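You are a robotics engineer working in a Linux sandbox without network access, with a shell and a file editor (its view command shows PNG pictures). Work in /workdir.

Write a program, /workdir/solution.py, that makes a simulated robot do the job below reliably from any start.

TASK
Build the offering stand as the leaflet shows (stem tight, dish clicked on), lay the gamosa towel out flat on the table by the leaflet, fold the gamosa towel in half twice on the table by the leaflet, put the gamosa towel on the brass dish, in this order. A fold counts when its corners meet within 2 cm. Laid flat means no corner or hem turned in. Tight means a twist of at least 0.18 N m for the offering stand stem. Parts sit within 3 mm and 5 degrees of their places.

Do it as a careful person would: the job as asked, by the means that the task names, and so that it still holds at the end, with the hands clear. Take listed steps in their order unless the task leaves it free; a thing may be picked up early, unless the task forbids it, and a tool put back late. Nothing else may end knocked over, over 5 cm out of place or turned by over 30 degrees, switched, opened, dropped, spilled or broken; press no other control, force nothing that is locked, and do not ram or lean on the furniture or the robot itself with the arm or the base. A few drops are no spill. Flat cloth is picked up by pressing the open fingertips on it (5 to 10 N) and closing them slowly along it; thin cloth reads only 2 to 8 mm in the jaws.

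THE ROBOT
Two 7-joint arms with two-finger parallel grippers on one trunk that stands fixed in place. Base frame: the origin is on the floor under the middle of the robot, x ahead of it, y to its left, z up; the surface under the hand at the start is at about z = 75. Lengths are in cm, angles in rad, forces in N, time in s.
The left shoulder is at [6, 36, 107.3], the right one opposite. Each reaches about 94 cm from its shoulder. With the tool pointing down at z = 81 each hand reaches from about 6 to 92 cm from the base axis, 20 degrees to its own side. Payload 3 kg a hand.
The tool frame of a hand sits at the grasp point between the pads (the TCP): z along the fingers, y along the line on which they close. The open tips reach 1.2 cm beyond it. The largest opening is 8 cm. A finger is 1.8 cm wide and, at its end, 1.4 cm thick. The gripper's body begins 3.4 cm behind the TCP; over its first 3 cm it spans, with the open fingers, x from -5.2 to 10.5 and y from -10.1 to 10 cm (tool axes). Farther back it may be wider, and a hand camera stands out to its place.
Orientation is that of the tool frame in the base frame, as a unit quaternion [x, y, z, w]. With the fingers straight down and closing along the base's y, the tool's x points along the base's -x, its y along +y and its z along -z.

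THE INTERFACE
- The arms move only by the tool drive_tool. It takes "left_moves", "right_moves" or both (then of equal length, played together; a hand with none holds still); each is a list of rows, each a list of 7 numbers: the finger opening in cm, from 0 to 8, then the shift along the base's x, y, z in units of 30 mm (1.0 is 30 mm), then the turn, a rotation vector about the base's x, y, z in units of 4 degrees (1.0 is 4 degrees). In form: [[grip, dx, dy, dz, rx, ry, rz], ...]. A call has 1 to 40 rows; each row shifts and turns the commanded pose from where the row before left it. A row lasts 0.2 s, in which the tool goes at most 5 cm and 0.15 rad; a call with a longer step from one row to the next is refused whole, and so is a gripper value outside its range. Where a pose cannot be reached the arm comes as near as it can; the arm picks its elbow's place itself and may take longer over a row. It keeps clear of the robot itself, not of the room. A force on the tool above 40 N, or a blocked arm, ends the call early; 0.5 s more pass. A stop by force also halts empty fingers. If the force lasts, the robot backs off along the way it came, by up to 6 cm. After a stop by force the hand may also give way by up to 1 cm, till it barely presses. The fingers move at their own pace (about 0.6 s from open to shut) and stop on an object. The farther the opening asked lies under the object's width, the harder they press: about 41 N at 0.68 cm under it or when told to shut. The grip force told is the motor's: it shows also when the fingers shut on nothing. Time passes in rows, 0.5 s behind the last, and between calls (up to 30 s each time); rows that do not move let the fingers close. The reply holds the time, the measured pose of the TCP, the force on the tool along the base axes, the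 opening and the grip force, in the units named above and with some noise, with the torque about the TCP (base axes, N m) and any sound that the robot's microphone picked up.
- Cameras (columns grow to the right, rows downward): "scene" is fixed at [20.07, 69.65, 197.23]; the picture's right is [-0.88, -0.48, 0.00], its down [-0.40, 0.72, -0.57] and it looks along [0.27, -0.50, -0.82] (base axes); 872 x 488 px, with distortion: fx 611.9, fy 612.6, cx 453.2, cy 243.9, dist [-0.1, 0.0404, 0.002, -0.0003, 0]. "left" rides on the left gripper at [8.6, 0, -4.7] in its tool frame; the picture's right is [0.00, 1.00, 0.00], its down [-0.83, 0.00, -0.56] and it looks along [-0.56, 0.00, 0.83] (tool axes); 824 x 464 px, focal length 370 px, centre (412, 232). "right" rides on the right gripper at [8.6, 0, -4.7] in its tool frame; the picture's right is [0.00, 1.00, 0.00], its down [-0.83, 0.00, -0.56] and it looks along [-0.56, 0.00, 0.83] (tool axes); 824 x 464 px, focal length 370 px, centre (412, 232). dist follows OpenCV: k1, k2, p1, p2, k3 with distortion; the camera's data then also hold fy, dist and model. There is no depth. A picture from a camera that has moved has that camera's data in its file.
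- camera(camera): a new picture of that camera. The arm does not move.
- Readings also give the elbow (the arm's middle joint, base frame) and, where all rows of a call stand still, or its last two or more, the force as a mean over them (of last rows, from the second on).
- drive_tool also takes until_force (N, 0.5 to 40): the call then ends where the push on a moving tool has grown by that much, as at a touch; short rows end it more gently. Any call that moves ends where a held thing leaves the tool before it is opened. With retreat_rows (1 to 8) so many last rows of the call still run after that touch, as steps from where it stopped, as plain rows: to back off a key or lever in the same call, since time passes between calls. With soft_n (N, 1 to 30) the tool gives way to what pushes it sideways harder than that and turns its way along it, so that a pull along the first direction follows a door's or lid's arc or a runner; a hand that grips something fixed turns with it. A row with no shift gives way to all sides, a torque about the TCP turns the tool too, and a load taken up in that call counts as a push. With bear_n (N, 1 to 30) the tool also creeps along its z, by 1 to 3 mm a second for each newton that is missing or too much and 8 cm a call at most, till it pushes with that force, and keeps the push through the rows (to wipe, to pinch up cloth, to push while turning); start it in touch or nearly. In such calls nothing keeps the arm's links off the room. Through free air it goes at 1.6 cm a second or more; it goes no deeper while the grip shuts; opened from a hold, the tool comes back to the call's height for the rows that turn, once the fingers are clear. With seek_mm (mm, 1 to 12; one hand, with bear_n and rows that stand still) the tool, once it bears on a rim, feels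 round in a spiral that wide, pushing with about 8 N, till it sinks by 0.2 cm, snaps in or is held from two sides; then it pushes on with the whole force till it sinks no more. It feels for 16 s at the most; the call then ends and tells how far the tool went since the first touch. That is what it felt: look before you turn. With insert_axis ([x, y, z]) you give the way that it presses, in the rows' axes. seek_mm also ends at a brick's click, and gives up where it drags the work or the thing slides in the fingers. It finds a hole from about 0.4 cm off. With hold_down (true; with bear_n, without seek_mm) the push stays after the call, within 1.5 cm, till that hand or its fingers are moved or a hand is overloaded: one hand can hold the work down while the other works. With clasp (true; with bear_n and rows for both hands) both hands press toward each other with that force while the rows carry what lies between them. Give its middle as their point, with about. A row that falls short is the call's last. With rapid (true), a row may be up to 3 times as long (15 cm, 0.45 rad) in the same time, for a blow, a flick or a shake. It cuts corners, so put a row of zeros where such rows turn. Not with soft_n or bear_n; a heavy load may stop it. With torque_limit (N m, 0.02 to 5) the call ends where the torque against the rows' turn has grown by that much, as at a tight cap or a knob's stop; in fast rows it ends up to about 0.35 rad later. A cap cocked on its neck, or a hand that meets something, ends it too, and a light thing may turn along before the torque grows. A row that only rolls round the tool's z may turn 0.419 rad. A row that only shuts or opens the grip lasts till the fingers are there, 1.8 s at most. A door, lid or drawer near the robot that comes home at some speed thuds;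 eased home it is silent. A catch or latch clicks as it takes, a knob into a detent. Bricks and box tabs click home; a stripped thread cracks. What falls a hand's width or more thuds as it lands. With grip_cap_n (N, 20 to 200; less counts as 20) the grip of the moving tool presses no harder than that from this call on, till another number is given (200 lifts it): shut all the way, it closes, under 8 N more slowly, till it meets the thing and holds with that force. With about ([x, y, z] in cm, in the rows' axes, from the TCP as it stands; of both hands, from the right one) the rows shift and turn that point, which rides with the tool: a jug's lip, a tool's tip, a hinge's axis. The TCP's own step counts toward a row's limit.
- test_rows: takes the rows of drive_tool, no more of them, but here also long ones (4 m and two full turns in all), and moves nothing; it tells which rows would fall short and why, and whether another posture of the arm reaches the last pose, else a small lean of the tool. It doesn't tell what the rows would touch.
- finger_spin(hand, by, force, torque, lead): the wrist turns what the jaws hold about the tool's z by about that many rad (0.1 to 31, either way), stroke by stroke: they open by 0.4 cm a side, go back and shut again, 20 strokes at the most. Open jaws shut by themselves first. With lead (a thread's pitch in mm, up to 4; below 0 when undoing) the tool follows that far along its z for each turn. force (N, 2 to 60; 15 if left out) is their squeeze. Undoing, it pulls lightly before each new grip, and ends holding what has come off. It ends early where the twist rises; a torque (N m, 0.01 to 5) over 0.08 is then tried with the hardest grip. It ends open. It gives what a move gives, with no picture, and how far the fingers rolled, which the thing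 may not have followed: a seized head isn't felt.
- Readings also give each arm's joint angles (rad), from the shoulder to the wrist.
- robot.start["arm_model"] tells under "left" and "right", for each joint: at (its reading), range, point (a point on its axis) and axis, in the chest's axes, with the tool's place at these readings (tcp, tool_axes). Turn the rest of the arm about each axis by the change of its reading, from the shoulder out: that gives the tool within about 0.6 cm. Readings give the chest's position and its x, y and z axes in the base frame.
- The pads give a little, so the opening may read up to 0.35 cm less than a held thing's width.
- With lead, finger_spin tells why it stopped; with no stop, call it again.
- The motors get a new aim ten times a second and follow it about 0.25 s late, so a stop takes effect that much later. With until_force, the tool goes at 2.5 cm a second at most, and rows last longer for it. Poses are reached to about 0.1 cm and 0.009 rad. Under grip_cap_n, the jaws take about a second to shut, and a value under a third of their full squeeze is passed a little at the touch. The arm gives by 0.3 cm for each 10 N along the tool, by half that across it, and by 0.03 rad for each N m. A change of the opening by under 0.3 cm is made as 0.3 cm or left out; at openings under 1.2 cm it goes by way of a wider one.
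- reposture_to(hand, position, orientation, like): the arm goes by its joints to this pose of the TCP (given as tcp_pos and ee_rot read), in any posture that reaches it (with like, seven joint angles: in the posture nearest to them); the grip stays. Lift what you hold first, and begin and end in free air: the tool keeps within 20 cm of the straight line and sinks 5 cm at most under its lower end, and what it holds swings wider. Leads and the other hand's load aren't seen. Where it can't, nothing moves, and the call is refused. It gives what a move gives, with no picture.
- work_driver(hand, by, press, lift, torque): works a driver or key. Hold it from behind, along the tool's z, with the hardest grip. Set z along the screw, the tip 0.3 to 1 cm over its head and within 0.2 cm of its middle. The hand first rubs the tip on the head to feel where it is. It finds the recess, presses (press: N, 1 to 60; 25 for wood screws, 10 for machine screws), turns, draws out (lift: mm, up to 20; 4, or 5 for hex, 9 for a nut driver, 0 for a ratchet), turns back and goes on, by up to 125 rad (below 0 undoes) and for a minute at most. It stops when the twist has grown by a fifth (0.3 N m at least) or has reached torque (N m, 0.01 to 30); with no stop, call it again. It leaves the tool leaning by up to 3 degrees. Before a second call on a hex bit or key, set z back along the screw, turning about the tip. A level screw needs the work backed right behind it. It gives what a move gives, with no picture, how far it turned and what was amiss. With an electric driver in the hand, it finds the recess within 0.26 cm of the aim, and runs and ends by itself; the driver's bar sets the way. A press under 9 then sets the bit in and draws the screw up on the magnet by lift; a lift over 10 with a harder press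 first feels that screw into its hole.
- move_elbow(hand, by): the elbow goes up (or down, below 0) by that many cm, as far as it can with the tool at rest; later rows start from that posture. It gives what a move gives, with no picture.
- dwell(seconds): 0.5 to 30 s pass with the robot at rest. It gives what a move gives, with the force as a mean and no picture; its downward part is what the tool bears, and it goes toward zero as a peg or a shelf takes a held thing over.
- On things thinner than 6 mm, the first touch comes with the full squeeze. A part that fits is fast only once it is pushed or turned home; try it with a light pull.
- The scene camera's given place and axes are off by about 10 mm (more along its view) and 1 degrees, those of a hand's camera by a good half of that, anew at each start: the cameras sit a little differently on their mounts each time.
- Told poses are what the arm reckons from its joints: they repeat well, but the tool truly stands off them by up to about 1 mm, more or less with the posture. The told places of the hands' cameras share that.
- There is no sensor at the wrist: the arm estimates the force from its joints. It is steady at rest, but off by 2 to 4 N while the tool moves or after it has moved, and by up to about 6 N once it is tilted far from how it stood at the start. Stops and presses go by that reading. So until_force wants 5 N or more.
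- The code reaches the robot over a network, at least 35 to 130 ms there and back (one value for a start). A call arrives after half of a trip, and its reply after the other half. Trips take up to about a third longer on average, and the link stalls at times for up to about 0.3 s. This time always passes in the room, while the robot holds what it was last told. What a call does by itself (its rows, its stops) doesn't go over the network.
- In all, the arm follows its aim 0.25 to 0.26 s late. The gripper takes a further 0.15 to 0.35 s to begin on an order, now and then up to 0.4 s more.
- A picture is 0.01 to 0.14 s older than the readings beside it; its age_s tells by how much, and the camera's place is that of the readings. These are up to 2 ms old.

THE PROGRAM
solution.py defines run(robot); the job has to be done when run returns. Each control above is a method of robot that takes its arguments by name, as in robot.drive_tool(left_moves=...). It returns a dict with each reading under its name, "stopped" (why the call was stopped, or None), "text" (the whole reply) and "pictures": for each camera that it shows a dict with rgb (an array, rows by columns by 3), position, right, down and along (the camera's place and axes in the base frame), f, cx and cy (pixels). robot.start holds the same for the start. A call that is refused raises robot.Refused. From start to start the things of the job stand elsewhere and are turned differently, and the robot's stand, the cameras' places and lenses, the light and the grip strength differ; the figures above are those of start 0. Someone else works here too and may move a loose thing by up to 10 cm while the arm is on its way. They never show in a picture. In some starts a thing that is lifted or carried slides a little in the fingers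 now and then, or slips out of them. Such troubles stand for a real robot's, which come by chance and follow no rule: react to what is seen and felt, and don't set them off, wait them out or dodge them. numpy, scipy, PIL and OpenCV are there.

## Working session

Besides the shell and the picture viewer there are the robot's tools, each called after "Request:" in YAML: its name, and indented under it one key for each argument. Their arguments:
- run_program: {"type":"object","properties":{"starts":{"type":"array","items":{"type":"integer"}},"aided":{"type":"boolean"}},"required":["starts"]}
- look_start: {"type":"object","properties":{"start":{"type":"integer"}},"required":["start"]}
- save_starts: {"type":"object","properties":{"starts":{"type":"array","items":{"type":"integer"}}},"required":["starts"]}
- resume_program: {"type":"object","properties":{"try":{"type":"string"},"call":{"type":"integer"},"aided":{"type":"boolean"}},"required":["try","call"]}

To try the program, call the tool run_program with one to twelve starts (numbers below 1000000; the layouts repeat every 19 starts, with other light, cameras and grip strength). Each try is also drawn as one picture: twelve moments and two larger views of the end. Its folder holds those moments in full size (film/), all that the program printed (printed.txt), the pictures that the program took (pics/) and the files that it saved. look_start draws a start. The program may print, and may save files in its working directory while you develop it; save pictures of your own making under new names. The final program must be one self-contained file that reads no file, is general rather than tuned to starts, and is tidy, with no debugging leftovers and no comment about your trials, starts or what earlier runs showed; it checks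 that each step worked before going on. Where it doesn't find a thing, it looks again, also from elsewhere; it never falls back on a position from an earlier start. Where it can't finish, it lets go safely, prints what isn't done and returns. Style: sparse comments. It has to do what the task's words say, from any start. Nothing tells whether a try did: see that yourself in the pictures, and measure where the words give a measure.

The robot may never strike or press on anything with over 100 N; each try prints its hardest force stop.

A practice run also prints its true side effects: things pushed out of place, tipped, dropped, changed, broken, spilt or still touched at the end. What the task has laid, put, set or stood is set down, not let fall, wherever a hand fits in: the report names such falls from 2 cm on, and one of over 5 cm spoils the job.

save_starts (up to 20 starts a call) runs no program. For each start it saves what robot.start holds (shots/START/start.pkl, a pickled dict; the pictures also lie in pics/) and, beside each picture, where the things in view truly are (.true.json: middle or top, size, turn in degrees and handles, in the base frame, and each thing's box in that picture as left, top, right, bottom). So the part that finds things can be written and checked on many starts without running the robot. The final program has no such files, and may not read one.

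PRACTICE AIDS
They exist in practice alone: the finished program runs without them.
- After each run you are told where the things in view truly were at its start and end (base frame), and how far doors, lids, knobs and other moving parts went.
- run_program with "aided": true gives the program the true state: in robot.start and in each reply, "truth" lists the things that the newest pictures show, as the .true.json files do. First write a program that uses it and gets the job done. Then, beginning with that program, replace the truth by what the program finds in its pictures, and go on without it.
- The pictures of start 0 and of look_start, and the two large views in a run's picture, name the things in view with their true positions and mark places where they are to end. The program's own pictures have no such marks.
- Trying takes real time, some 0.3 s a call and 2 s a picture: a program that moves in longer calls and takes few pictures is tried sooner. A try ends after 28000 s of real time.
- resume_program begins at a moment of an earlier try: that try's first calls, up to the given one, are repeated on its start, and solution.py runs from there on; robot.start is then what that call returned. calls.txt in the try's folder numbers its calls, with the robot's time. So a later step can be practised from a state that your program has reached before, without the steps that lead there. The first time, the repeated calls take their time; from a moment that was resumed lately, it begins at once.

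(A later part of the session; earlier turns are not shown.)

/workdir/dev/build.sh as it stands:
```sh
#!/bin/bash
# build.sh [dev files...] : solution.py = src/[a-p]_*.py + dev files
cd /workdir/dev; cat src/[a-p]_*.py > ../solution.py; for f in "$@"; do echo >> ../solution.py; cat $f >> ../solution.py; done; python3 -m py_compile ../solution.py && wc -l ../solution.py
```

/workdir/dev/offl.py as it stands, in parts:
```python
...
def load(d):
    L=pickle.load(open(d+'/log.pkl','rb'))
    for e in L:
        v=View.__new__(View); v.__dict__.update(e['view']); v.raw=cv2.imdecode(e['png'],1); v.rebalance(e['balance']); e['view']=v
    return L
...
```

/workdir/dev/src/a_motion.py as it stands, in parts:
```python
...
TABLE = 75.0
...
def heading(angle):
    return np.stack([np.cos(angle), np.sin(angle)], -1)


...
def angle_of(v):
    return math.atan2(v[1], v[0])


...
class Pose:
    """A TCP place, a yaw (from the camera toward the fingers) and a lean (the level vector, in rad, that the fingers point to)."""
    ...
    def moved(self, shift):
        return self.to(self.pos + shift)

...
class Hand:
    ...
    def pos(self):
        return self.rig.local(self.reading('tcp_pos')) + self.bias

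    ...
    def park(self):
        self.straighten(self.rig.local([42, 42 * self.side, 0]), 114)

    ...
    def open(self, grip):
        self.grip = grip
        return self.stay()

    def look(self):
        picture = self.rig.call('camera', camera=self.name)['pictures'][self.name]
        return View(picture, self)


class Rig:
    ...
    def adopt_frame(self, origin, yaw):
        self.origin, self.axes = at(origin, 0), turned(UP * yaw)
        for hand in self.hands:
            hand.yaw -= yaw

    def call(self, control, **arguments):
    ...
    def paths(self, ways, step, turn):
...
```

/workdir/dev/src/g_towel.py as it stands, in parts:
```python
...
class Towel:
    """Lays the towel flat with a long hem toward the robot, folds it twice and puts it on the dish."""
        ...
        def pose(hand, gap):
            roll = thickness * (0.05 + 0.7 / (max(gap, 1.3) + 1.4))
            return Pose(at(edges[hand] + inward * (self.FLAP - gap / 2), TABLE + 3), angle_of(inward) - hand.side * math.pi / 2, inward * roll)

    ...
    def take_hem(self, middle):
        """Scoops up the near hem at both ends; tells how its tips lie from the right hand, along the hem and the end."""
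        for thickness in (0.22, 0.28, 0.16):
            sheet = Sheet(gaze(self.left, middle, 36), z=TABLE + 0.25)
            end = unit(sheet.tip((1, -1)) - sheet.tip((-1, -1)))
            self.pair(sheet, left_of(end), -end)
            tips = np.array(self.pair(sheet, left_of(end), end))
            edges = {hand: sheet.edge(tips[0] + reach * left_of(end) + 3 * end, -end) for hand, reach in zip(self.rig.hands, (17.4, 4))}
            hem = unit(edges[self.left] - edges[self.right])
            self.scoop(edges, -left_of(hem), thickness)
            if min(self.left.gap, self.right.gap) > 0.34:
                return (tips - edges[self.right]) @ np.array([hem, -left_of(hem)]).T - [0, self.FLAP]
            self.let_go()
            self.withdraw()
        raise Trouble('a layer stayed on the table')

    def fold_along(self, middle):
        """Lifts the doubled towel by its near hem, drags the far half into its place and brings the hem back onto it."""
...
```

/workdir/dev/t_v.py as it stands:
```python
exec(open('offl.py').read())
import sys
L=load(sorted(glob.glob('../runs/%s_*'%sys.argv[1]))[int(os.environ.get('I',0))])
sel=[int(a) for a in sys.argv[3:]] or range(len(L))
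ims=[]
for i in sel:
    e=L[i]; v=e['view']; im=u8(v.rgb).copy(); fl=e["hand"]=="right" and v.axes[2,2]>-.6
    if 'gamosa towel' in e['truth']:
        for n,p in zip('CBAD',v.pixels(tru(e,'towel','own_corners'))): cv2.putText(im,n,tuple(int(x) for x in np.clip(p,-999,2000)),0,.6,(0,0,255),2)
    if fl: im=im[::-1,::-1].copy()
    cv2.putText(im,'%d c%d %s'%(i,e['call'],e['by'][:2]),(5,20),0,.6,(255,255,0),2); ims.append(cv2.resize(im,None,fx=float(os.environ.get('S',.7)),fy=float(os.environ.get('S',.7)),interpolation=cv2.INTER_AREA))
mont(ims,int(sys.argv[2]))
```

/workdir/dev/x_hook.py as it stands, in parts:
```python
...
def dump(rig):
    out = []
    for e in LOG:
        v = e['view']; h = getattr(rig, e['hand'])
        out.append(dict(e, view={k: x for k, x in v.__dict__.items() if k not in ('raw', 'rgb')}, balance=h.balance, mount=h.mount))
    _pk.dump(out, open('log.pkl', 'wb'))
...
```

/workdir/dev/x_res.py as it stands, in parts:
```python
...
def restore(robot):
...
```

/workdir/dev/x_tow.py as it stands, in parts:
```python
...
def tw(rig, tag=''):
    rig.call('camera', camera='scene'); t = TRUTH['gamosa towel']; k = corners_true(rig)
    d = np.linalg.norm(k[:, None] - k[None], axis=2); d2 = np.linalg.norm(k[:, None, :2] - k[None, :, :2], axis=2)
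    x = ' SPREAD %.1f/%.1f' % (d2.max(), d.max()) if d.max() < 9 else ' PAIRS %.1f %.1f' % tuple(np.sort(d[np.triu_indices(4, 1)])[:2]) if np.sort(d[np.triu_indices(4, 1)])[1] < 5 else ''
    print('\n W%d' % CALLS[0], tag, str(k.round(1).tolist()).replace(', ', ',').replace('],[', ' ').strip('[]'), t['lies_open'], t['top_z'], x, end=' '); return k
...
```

View /workdir/tmp/a.png

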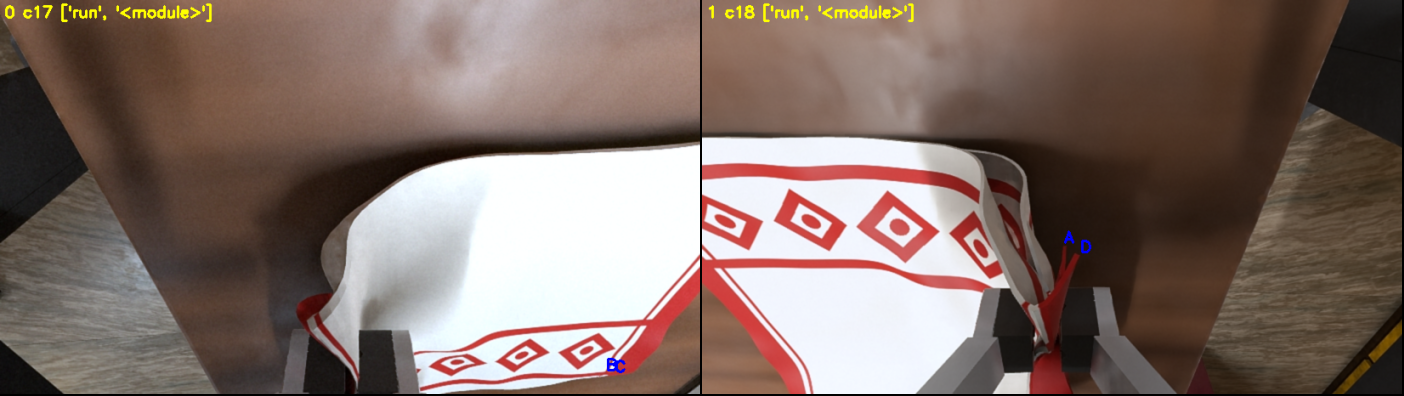

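```bash
cd /workdir/dev; sed -i 's/if min(self.left.gap, self.right.gap) > 0.34:/if self.left.gap > 0.15 and self.right.gap > 0.34:/' src/g_towel.py
cat > x_e2.py <<'E'
def run(robot):
    rig, dish = restore(robot); t = Towel(rig, dish); t.tolerance = 9
    _lg = t.let_go
    def lg(*a): tw(rig, 'over'); print(rig.left.pos, rig.right.pos); rig.right.look(); _lg(*a)
    t.let_go = lg
    try:
        t.fold_along(np.array([t.near + 13, 13]))
    except Trouble as e: print('TROUBLE', e); tw(rig)
    finally: dump(rig)
E
./build.sh x_hook.py x_res.py x_tow.py x_e2.py
```

```text
1653 ../solution.py
```

Request:
resume_program:
  try: "100_start100"
  call: 287
  aided: true

```text
start 100: the program ran to its end; ended at 552 s after 36 calls; force stops 0; side effects: none; picture: runs/102_start100/film.png
truly, at the start (base frame, cm): offering stand foot middle [61.0, -39.9, 80.3], turned -91.0 degrees; petal ring middle [43.5, -27.0, 75.6], turned 20.0 degrees; silver collar middle [43.2, -37.3, 76.0], turned -3.0 degrees; offering stand stem middle [45.6, -47.0, 77.5], turned -105.0 degrees; brass dish middle [59.0, -14.0, 76.7], turned -90.0 degrees; gamosa towel middle [52.5, 16.8, 76.9], its own corners [[46.2, 20.7, 76.1], [46.1, 7.8, 78.3], [55.0, 2.1, 76.1], [58.4, 21.9, 75.1]], 28% lying open; table by the leaflet top [59.5, -10.0, 75.0], turned -90.0 degrees; brass dish top [59.0, -14.0, 76.5], turned -90.0 degrees
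truly, at the end (base frame, cm): offering stand foot middle [61.0, -40.3, 80.3], turned -83.0 degrees; brass dish middle [61.0, -40.3, 91.7], turned -123.0 degrees; gamosa towel middle [51.3, 0.1, 75.8], its own corners [[44.7, -10.7, 75.3], [43.1, -7.6, 75.1], [45.9, -8.9, 75.3], [46.8, -10.3, 76.5]], 29% lying open; table by the leaflet top [59.5, -10.0, 75.0], turned -90.0 degrees; brass dish top [61.0, -40.3, 91.5], turned -123.0 degrees
out30.5,4.1 top30.3,4.0 chk0.5 out3.2,3.0 top4.0,3.1 chk1.0 s0.85/0.36 out7.9,-0.8 top7.9,1.9 tc6.2,1.9@88:1.53 
 W23 over 7.2,-1.2,75.4 5.6,1.9,75.1 12.5,1.0,79.4 11.5,0.8,80.7 0.29 82.2  SPREAD 7.0/8.2 [13.1  16.46 80.56] [12.77  3.14 80.52]
tc8.7,-0.8@87:1.47 chk2.8 
 W32 packet 7.2,-1.2,75.3 5.6,1.9,75.1 8.4,0.6,75.3 9.3,-0.8,76.5 0.29 79.4  SPREAD 4.6/4.8
```

```bash
cd /workdir/dev; S=.8 python3 t_v.py 102 2
```

```text
(no output)
```

View /workdir/tmp/a.png

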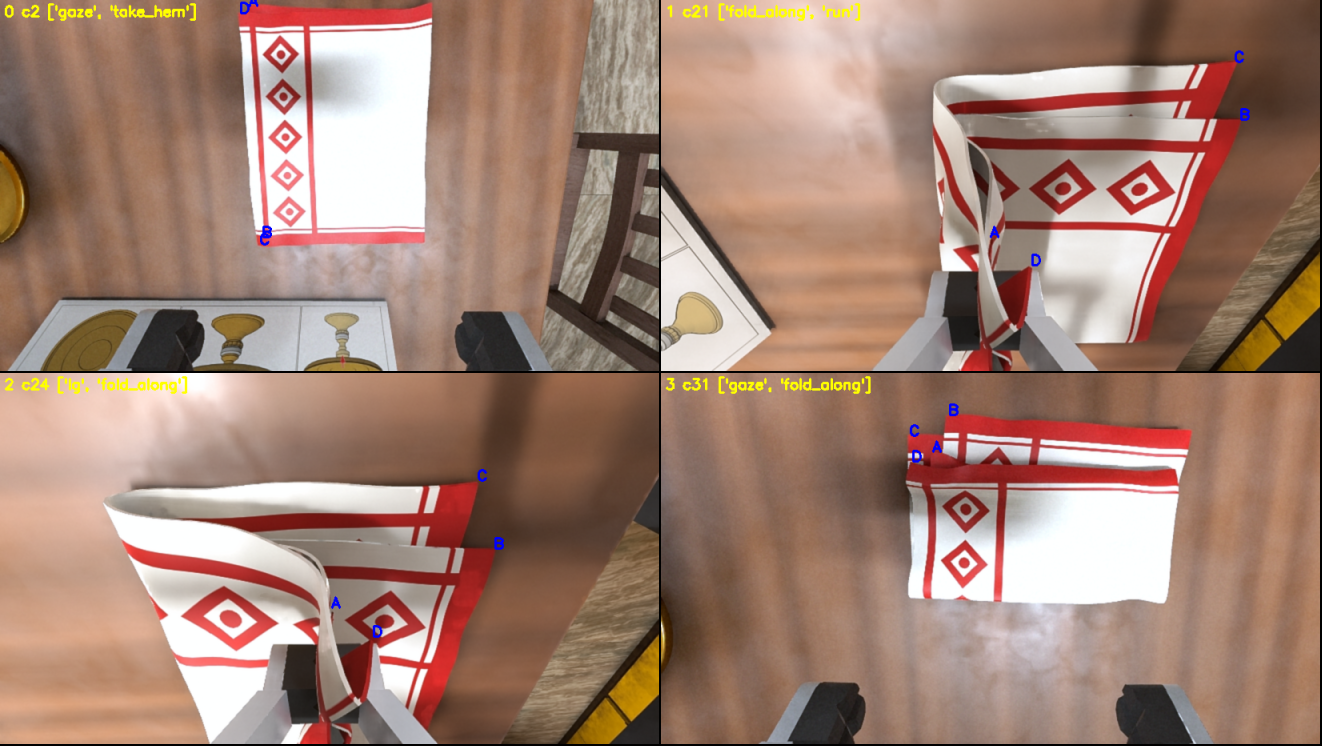

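```bash
cd /workdir/dev
cat > x_e3.py <<'E'
def run(robot):
    rig = Rig(robot); L, R = hands = rig.hands
    for h in hands: h.yaw = h.pose.yaw; h.park()
    for o, yaw in (((27.5, -5), 0), ((32.5, 0), 0), ((37.5, 10), 0), ((52.5, 0), 0), ((50.9, 5.9), rad(-45))):
        for h in hands: h.yaw += angle_of(rig.axes[:, 0])
        rig.adopt_frame(np.array(o), yaw); L.grip = R.grip = 5
        for lean in (45, 55, 62):
            out = []
            for y in (-2, 5, 11, 17):
                ways = {}
                for h in hands:
                    g = Pose((-1, y + 6.7 * h.side, TABLE + 2.5), -h.side * rad(90), (rad(lean), 0))
                    ways[h] = [Pose((6, y + 18 * h.side, 104), g.yaw, (rad(15), 0)), g.moved([-3.5, 0, 7]), g.moved([-3.5, 0, -2.5]), g.moved([0, 0, -2.5]), g, Pose((3, g.pos[1], 90), g.yaw, (rad(20), 0)), Pose((3, g.pos[1], 101), g.yaw)]
                rows = rig.rows(rig.paths(ways, 25, .7))
                tx = rig.call('test_rows', left_moves=rows[L], right_moves=rows[R])['text']
                out.append('ok' if 'fall short' not in tx else tx[:0] + '|'.join(re.findall(r'(left|right)', tx)[:2]) + ' ' + ' '.join(re.findall(r'rows? [0-9, to-]+', tx)[:2]) + '/%d' % len(rows[L]))
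                if 'fall short' in tx: last = tx
            print(o, lean, out)
    print(last)
E
./build.sh x_hook.py x_e3.py
```

```text
1628 ../solution.py
```

Request:
run_program:
  starts: [100]
  aided: true

```text
start 100: the program ran to its end; ended at 15 s after 66 calls; force stops 0; side effects: none; picture: runs/103_start100/film.png
truly, at the start (base frame, cm): offering stand foot middle [61.0, -39.9, 80.3], turned -91.0 degrees; petal ring middle [43.5, -27.0, 75.6], turned 20.0 degrees; silver collar middle [43.2, -37.3, 76.0], turned -3.0 degrees; offering stand stem middle [45.6, -47.0, 77.5], turned -105.0 degrees; brass dish middle [59.0, -14.0, 76.7], turned -90.0 degrees; gamosa towel middle [52.5, 16.8, 76.9], its own corners [[46.2, 20.7, 76.1], [46.1, 7.8, 78.3], [55.0, 2.1, 76.1], [58.4, 21.9, 75.1]], 28% lying open; table by the leaflet top [59.5, -10.0, 75.0], turned -90.0 degrees; brass dish top [59.0, -14.0, 76.5], turned -90.0 degrees
truly, at the end (base frame, cm): offering stand foot middle [61.0, -39.9, 80.3], turned -91.0 degrees; petal ring middle [43.5, -27.0, 75.6], turned 20.0 degrees; silver collar middle [43.2, -37.3, 76.0], turned -3.0 degrees; offering stand stem middle [45.6, -47.0, 77.5], turned -105.0 degrees; brass dish middle [59.0, -14.0, 76.7], turned -90.0 degrees; gamosa towel middle [52.5, 16.8, 76.9], its own corners [[46.2, 20.7, 76.1], [46.1, 7.8, 78.3], [55.0, 2.1, 76.1], [58.4, 21.9, 75.1]], 28% lying open; table by the leaflet top [59.5, -10.0, 75.0], turned -90.0 degrees; brass dish top [59.0, -14.0, 76.5], turned -90.0 degrees
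(27.5, -5) 45 ['left|right row 4, 5, 6  row 4/8', 'left|right row 4, 5, 6  row 4/8', 'left|right row 3, 4, 5, 6, 7  row 3/8', 'left|right row 3, 4, 5, 6, 7, 8  row 3/8']
(27.5, -5) 55 ['left|right row 4, 5, 6  row 4/8', 'left|right row 4, 5, 6, 8  row 4/8', 'left|right row 3, 4, 5, 6, 7  row 3/8', 'left|right row 3, 4, 5, 6, 7, 8  row 3/8']
(27.5, -5) 62 ['left|right row 5, 6, 7, 8, 10  row 5/10', 'left|right row 3, 5, 6, 7, 8  row 3/10', 'left|right row 3, 4, 5, 6, 7, 8, 9, 10  row 3/10', 'left|right row 3, 4, 5, 6, 7, 8, 9, 10  row 3/10']
(32.5, 0) 45 ['left|right row 4, 5, 6  row 4/8', 'left|right row 4, 7  row 4/8', 'left|right row 3, 4, 5, 6, 7  row 3/8', 'left|right row 3, 4, 5, 6, 7, 8  row 3/8']
(32.5, 0) 55 ['left|right row 4, 5  row 4/8', 'left|right row 3, 4, 5, 7  row 3/8', 'left|right row 3, 4, 5, 6, 7  row 3/8', 'left|right row 3, 4, 5, 6, 7, 8  row 3/8']
(32.5, 0) 62 ['left|right row 5, 6, 7  row 5/10', 'left|right row 3, 4, 5, 6, 7, 9, 10  row 3/10', 'left|right row 3, 4, 5, 6, 7, 8, 9  row 3/10', 'left|right row 3, 4, 5, 6, 7, 8, 9, 10  row 3/10']
(37.5, 10) 45 ['ok', 'left|right row 3, 4, 5, 6, 7  row 3/8', 'left|right row 3, 4, 5, 6, 7  row 3/8', 'left row 4, 5, 6, 7, 8  row 4/9']
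(37.5, 10) 55 ['ok', 'left|right row 3, 4, 5, 6, 7  row 3/8', 'left row 3, 4, 5, 6, 7  row 3/8', 'left|right row 4, 5, 6, 7, 8  row 4/9']
(37.5, 10) 62 ['ok', 'left|right row 3, 4, 5, 6, 7, 8, 9  row 3/10', 'left|right row 3, 4, 5, 6, 7, 8, 9  row 3/10', 'left|right row 4, 5, 6, 7, 8, 9, 10  row 4/11']
(52.5, 0) 45 ['ok', 'ok', 'ok', 'ok']
(52.5, 0) 55 ['ok', 'ok', 'ok', 'ok']
(52.5, 0) 62 ['ok', 'ok', 'ok', 'ok']
(50.9, 5.9) 45 ['ok', 'ok', 'ok', 'ok']
(50.9, 5.9) 55 ['ok', 'ok', 'ok', 'ok']
(50.9, 5.9) 62 ['left row 6, 7, 8  row 6/11', 'left row 6, 7  row 6/11', 'ok', 'ok']
left hand would fall short: row 6, 7 (row 6: joint 2, 5 at its end (1 is at the shoulder); short by 2.3 cm and 0.017 rad; another posture of the arm reaches the last pose)
```

```bash
cd /workdir/dev; cat > x_e3.py <<'E'
def run(robot):
    rig = Rig(robot); L, R = hands = rig.hands
    for h in hands: h.yaw = h.pose.yaw; h.park()
    for o, yaw in (((27.5, 0), 0), ((32.5, 0), 0)):
        rig.adopt_frame(np.array(o), yaw); L.grip = R.grip = 5
        for lean, az in ((35, 0), (45, 0), (45, 20), (55, 35)):
            for who in ([L], [L, R]):
                ways = {}
                for h in who:
                    aim = heading(-h.side * rad(az))
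                    g = Pose((-1, 6.7 * h.side, TABLE + 2.5), -h.side * rad(90 + az), aim * rad(lean))
                    ways[h] = [Pose((6, 18 * h.side, 104), g.yaw, (rad(15), 0)), g.moved([-3.5, 0, 7]), g.moved([-3.5, 0, -2.5]), g.moved([0, 0, -2.5]), g]
                rows = rig.rows(rig.paths(ways, 25, .7))
                tx = rig.call('test_rows', **{h.name + '_moves': rows[h] for h in who})['text']
                print(o, lean, az, len(who), len(rows[L]), tx.replace('\n', ' ')[:260])
E
./build.sh x_hook.py x_e3.py
```

```text
1624 ../solution.py
```

Request:
run_program:
  starts: [100]
  aided: true

```text
start 100: the program ran to its end; ended at 9 s after 22 calls; force stops 0; side effects: none; picture: runs/104_start100/film.png
truly, at the start (base frame, cm): offering stand foot middle [61.0, -39.9, 80.3], turned -91.0 degrees; petal ring middle [43.5, -27.0, 75.6], turned 20.0 degrees; silver collar middle [43.2, -37.3, 76.0], turned -3.0 degrees; offering stand stem middle [45.6, -47.0, 77.5], turned -105.0 degrees; brass dish middle [59.0, -14.0, 76.7], turned -90.0 degrees; gamosa towel middle [52.5, 16.8, 76.9], its own corners [[46.2, 20.7, 76.1], [46.1, 7.8, 78.3], [55.0, 2.1, 76.1], [58.4, 21.9, 75.1]], 28% lying open; table by the leaflet top [59.5, -10.0, 75.0], turned -90.0 degrees; brass dish top [59.0, -14.0, 76.5], turned -90.0 degrees
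truly, at the end (base frame, cm): offering stand foot middle [61.0, -39.9, 80.3], turned -91.0 degrees; petal ring middle [43.5, -27.0, 75.6], turned 20.0 degrees; silver collar middle [43.2, -37.3, 76.0], turned -3.0 degrees; offering stand stem middle [45.6, -47.0, 77.5], turned -105.0 degrees; brass dish middle [59.0, -14.0, 76.7], turned -90.0 degrees; gamosa towel middle [52.5, 16.8, 76.9], its own corners [[46.2, 20.7, 76.1], [46.1, 7.8, 78.3], [55.0, 2.1, 76.1], [58.4, 21.9, 75.1]], 28% lying open; table by the leaflet top [59.5, -10.0, 75.0], turned -90.0 degrees; brass dish top [59.0, -14.0, 76.5], turned -90.0 degrees
oint 2, 4 at its end (1 is at the shoulder); short by 14.1 cm and 0.314 rad; no clear posture reaches the last pose from here; it does with the tool turned by [0.087, 0.244, 0.0] rad about the base axes)
(27.5, 0) 45 20 2 7 left hand would fall short: row 4, 5, 6 (row 4: joint 2, 4 at its end (1 is at the shoulder); short by 14.1 cm and 0.314 rad; no clear posture reaches the last pose from here; it does with the tool turned by [0.087, 0.244, 0.0] rad about the base axes) right h
(27.5, 0) 55 35 1 8 left hand would fall short: row 4, 5, 6, 7, 8 (row 4: joint 2, 4 at its end (1 is at the shoulder); short by 4.8 cm and 0.14 rad; no clear posture reaches the last pose from here; it does with the tool turned by [0.157, 0.209, 0.0] rad about the base axes)
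(27.5, 0) 55 35 2 8 left hand would fall short: row 4, 5, 6, 7, 8 (row 4: joint 2, 4 at its end (1 is at the shoulder); short by 4.8 cm and 0.14 rad; no clear posture reaches the last pose from here; it does with the tool turned by [0.157, 0.209, 0.0] rad about the base axes) rig
(32.5, 0) 35 0 1 6 every row is in reach
(32.5, 0) 35 0 2 6 every row is in reach
(32.5, 0) 45 0 1 6 left hand would fall short: row 4 (row 4: the arm would meet the robot's body; short by 1.9 cm and 0.0 rad; another posture of the arm reaches the last pose)
(32.5, 0) 45 0 2 6 left hand would fall short: row 4 (row 4: the arm would meet the robot's body; short by 1.9 cm and 0.0 rad; another posture of the arm reaches the last pose) right hand would fall short: row 4, 5 (row 4: the arm would meet the robot's body; short by 1.9 cm and
(32.5, 0) 45 20 1 7 left hand would fall short: row 5 (row 5: the arm would meet the robot's body; short by 1.6 cm and 0.0 rad; another posture of the arm reaches the last pose)
(32.5, 0) 45 20 2 7 left hand would fall short: row 5 (row 5: the arm would meet the robot's body; short by 1.6 cm and 0.0 rad; another posture of the arm reaches the last pose) right hand would fall short: row 5 (row 5: the arm would meet the robot's body; short by 1.6 cm and 0.
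(32.5, 0) 55 35 1 8 left hand would fall short: row 6 (row 6: the arm would meet the robot's body; short by 2.1 cm and 0.0 rad; another posture of the arm reaches the last pose)
(32.5, 0) 55 35 2 8 left hand would fall short: row 6 (row 6: the arm would meet the robot's body; short by 2.1 cm and 0.0 rad; another posture of the arm reaches the last pose) right hand would fall short: row 6 (row 6: the arm would meet the robot's body; short by 2.1 cm and 0.
```

```bash
cd /workdir/runs; cut -c1-330 104_start100/printed.txt | head -6; ls -d 0*start104; python3 - <<'E'
import pickle
s=pickle.load(open('/workdir/shots/9/start.pkl','rb'))
print(s['arm_model']['left'])
E
ls /workdir/shots/9/pics
```

```text
(27.5, 0) 35 0 1 6 left hand would fall short: row 4, 5 (row 4: the arm would meet the robot's body; short by 1.9 cm and 0.0 rad; another posture of the arm reaches the last pose)
(27.5, 0) 35 0 2 6 left hand would fall short: row 4, 5 (row 4: the arm would meet the robot's body; short by 1.9 cm and 0.0 rad; another posture of the arm reaches the last pose) right hand would fall short: row 4, 5 (row 4: the arm would meet the robot's body; short by 1.9 cm 
(27.5, 0) 45 0 1 6 left hand would fall short: row 4, 5, 6 (row 4: the arm would meet the robot's body; short by 3.6 cm and 0.0 rad; no clear posture reaches the last pose from here; it does with the tool turned by [0.0, 0.262, 0.0] rad about the base axes)
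(27.5, 0) 45 0 2 6 left hand would fall short: row 4, 5, 6 (row 4: the arm would meet the robot's body; short by 3.6 cm and 0.0 rad; no clear posture reaches the last pose from here; it does with the tool turned by [0.0, 0.262, 0.0] rad about the base axes) right hand would fall
(27.5, 0) 45 20 1 7 left hand would fall short: row 4, 5, 6, 7 (row 4: joint 2, 4 at its end (1 is at the shoulder); short by 14.1 cm and 0.314 rad; no clear posture reaches the last pose from here; it does with the tool turned by [0.087, 0.244, 0.0] rad about the base axes)
(27.5, 0) 45 20 2 7 left hand would fall short: row 4, 5, 6 (row 4: joint 2, 4 at its end (1 is at the shoulder); short by 14.1 cm and 0.314 rad; no clear posture reaches the last pose from here; it does with the tool turned by [0.087, 0.244, 0.0] rad about the base axes) right h
048_start104
050_start104
051_start104
{'at': [0.23248, 0.06144, 0.11781, 2.07031, -0.00873, 1.01055, 0.35378], 'range': [[-2.86234, 2.86234], [-1.72788, 1.72788], [-2.86234, 2.86234], [0.10472, 3.03687], [-2.86234, 2.86234], [-0.57596, 3.12414], [-3.64774, 2.07694]], 'point': [[6.0, 36.0, 0.0], [6.0, 36.0, 0.0], [7.89, 35.55, 31.54], [15.62, 32.73, 31.04], [50.26, 19.97, 17.61], [50.26, 19.97, 17.61], [58.51, 16.92, 6.91]], 'axis': [[0.0, 0.0, -1.0], [0.2304, 0.9731, 0.0], [-0.0598, 0.0142, -0.9981], [0.343, 0.9393, -0.0072], [-0.7943, 0.2941, 0.5317], [0.3474, 0.9377, 0.0002], [0.0002, -0.0003, 1.0]], 'slides': [False, False, False, False, False, False, False], 'tcp': [58.51, 16.92, -3.09], 'tool_axes': [[-1.0, 0.0009, 0.0002], [0.0009, 1.0, 0.0003], [-0.0002, 0.0003, -1.0]]}
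000_left.json
000_left.png
000_left.true.json
000_right.json
000_right.png
000_right.true.json
000_scene.json
000_scene.png
000_scene.true.json
```

View /workdir/shots/9/pics/000_scene.png

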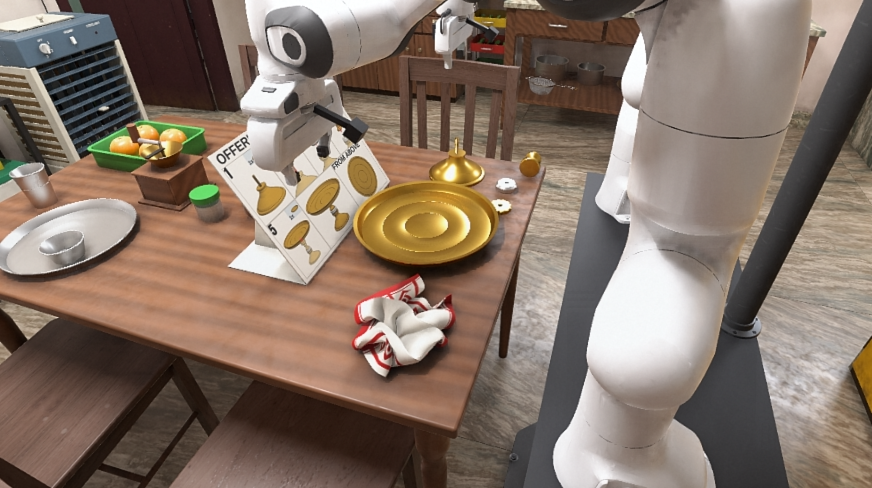

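```bash
cd /workdir/dev; cat > x_e3.py <<'E'
def run(robot):
    rig = Rig(robot); L, R = hands = rig.hands
    for h in hands: h.yaw = h.pose.yaw; h.park()
    rig.adopt_frame(np.array((27.5, 0)), 0); R.grip = 5
    def ok(x, y, z, lean, az, flip):
        g = Pose((x, y, z), rad(90 + az - 180 * flip), heading(rad(az)) * rad(lean))
        rows = rig.rows(rig.paths({R: [Pose((8, y, 100), g.yaw, g.lean / 2), g.moved([2, 0, 10]), g]}, 25, .7))
        tx = rig.call('test_rows', right_moves=rows[R])['text']
        return '.' if 'fall short' not in tx else 'B' if 'body' in tx else 'j'
    print('groups: z 75,76,77,78; chars: x -2,-1,0,1,2')
    for flip, az in ((0, -15), (0, 0), (0, 15), (0, 35), (1, 35), (1, 60), (1, 85)):
        for lean in (40, 50, 60, 70):
            print(flip, az, lean, '  |  '.join(' '.join(''.join(ok(x, y, z, lean, az, flip) for x in (-2, -1, 0, 1, 2)) for z in (75, 76, 77, 78)) for y in (4,)))
E
./build.sh x_hook.py x_e3.py
```

```text
1622 ../solution.py
```

Request:
run_program:
  starts: [100]
  aided: true

```text
start 100: the program ran to its end; ended at 81 s after 566 calls; force stops 0; side effects: none; picture: runs/105_start100/film.png
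truly, at the start (base frame, cm): offering stand foot middle [61.0, -39.9, 80.3], turned -91.0 degrees; petal ring middle [43.5, -27.0, 75.6], turned 20.0 degrees; silver collar middle [43.2, -37.3, 76.0], turned -3.0 degrees; offering stand stem middle [45.6, -47.0, 77.5], turned -105.0 degrees; brass dish middle [59.0, -14.0, 76.7], turned -90.0 degrees; gamosa towel middle [52.5, 16.8, 76.9], its own corners [[46.2, 20.7, 76.1], [46.1, 7.8, 78.3], [55.0, 2.1, 76.1], [58.4, 21.9, 75.1]], 28% lying open; table by the leaflet top [59.5, -10.0, 75.0], turned -90.0 degrees; brass dish top [59.0, -14.0, 76.5], turned -90.0 degrees
truly, at the end (base frame, cm): offering stand foot middle [61.0, -39.9, 80.3], turned -91.0 degrees; petal ring middle [43.5, -27.0, 75.6], turned 20.0 degrees; silver collar middle [43.2, -37.3, 76.0], turned -3.0 degrees; offering stand stem middle [45.6, -47.0, 77.5], turned -105.0 degrees; brass dish middle [59.0, -14.0, 76.7], turned -90.0 degrees; gamosa towel middle [52.5, 16.8, 76.9], its own corners [[46.2, 20.7, 76.1], [46.1, 7.8, 78.3], [55.0, 2.1, 76.1], [58.4, 21.9, 75.1]], 28% lying open; table by the leaflet top [59.5, -10.0, 75.0], turned -90.0 degrees; brass dish top [59.0, -14.0, 76.5], turned -90.0 degrees
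groups: z 75,76,77,78; chars: x -2,-1,0,1,2
0 -15 40 BBB.. BBB.. BB... .....
0 -15 50 BBBBB BBBBB BBB.. BB...
0 -15 60 BBBBB BBBBB BBBBB BBBBB
0 -15 70 BBBBB BBBBB BBBBB BBBBB
0 0 40 BBBB. BBB.. BB... .....
0 0 50 BBBBB BBBBB BBBB. BBB..
0 0 60 BBBBB BBBBB BBBBB BBBBB
0 0 70 BBBBB BBBBB BBBBB BBBBB
0 15 40 BBB.. BBB.. BB... .....
0 15 50 BBBBB BBBBB BBB.. BB...
0 15 60 BBBjB BBBBB BBBBj BBBBB
0 15 70 BBBBB BBBBB BBBBB BBBBB
0 35 40 BB... B.... B.... .....
0 35 50 BBBB. BBB.. BB... B....
0 35 60 BBBB. BBBB. jBBB. BBB..
0 35 70 BBBB. BBBB. BBBB. BBB..
1 35 40 BB.jj B..jj B...j ....j
1 35 50 BBBjj BBB.j BB..j B....
1 35 60 BBBBj BBBBj BBB.. BB...
1 35 70 jjjjj jjjjj jjjjj jjjjj
1 60 40 ..... ..... ..... .....
1 60 50 jjjBj jjjjj jjjjB jjjjj
1 60 60 jjjjj jjjjj jjjjj jjjjj
1 60 70 jjjjj jjjjj jjjjj jjjjj
1 85 40 ..... ..... ..... .....
1 85 50 ..... ..... ..... .....
1 85 60 ..... ..... ..... .....
1 85 70 ..... ..... ..... .....
```

```bash
cat /workdir/runs/105_start100/printed.txt | head -12
```

```text
groups: z 75,76,77,78; chars: x -2,-1,0,1,2
0 -15 40 BBB.. BBB.. BB... .....
0 -15 50 BBBBB BBBBB BBB.. BB...
0 -15 60 BBBBB BBBBB BBBBB BBBBB
0 -15 70 BBBBB BBBBB BBBBB BBBBB
0 0 40 BBBB. BBB.. BB... .....
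0 0 50 BBBBB BBBBB BBBB. BBB..
0 0 60 BBBBB BBBBB BBBBB BBBBB
0 0 70 BBBBB BBBBB BBBBB BBBBB
0 15 40 BBB.. BBB.. BB... .....
0 15 50 BBBBB BBBBB BBB.. BB...
0 15 60 BBBjB BBBBB BBBBj BBBBB
```

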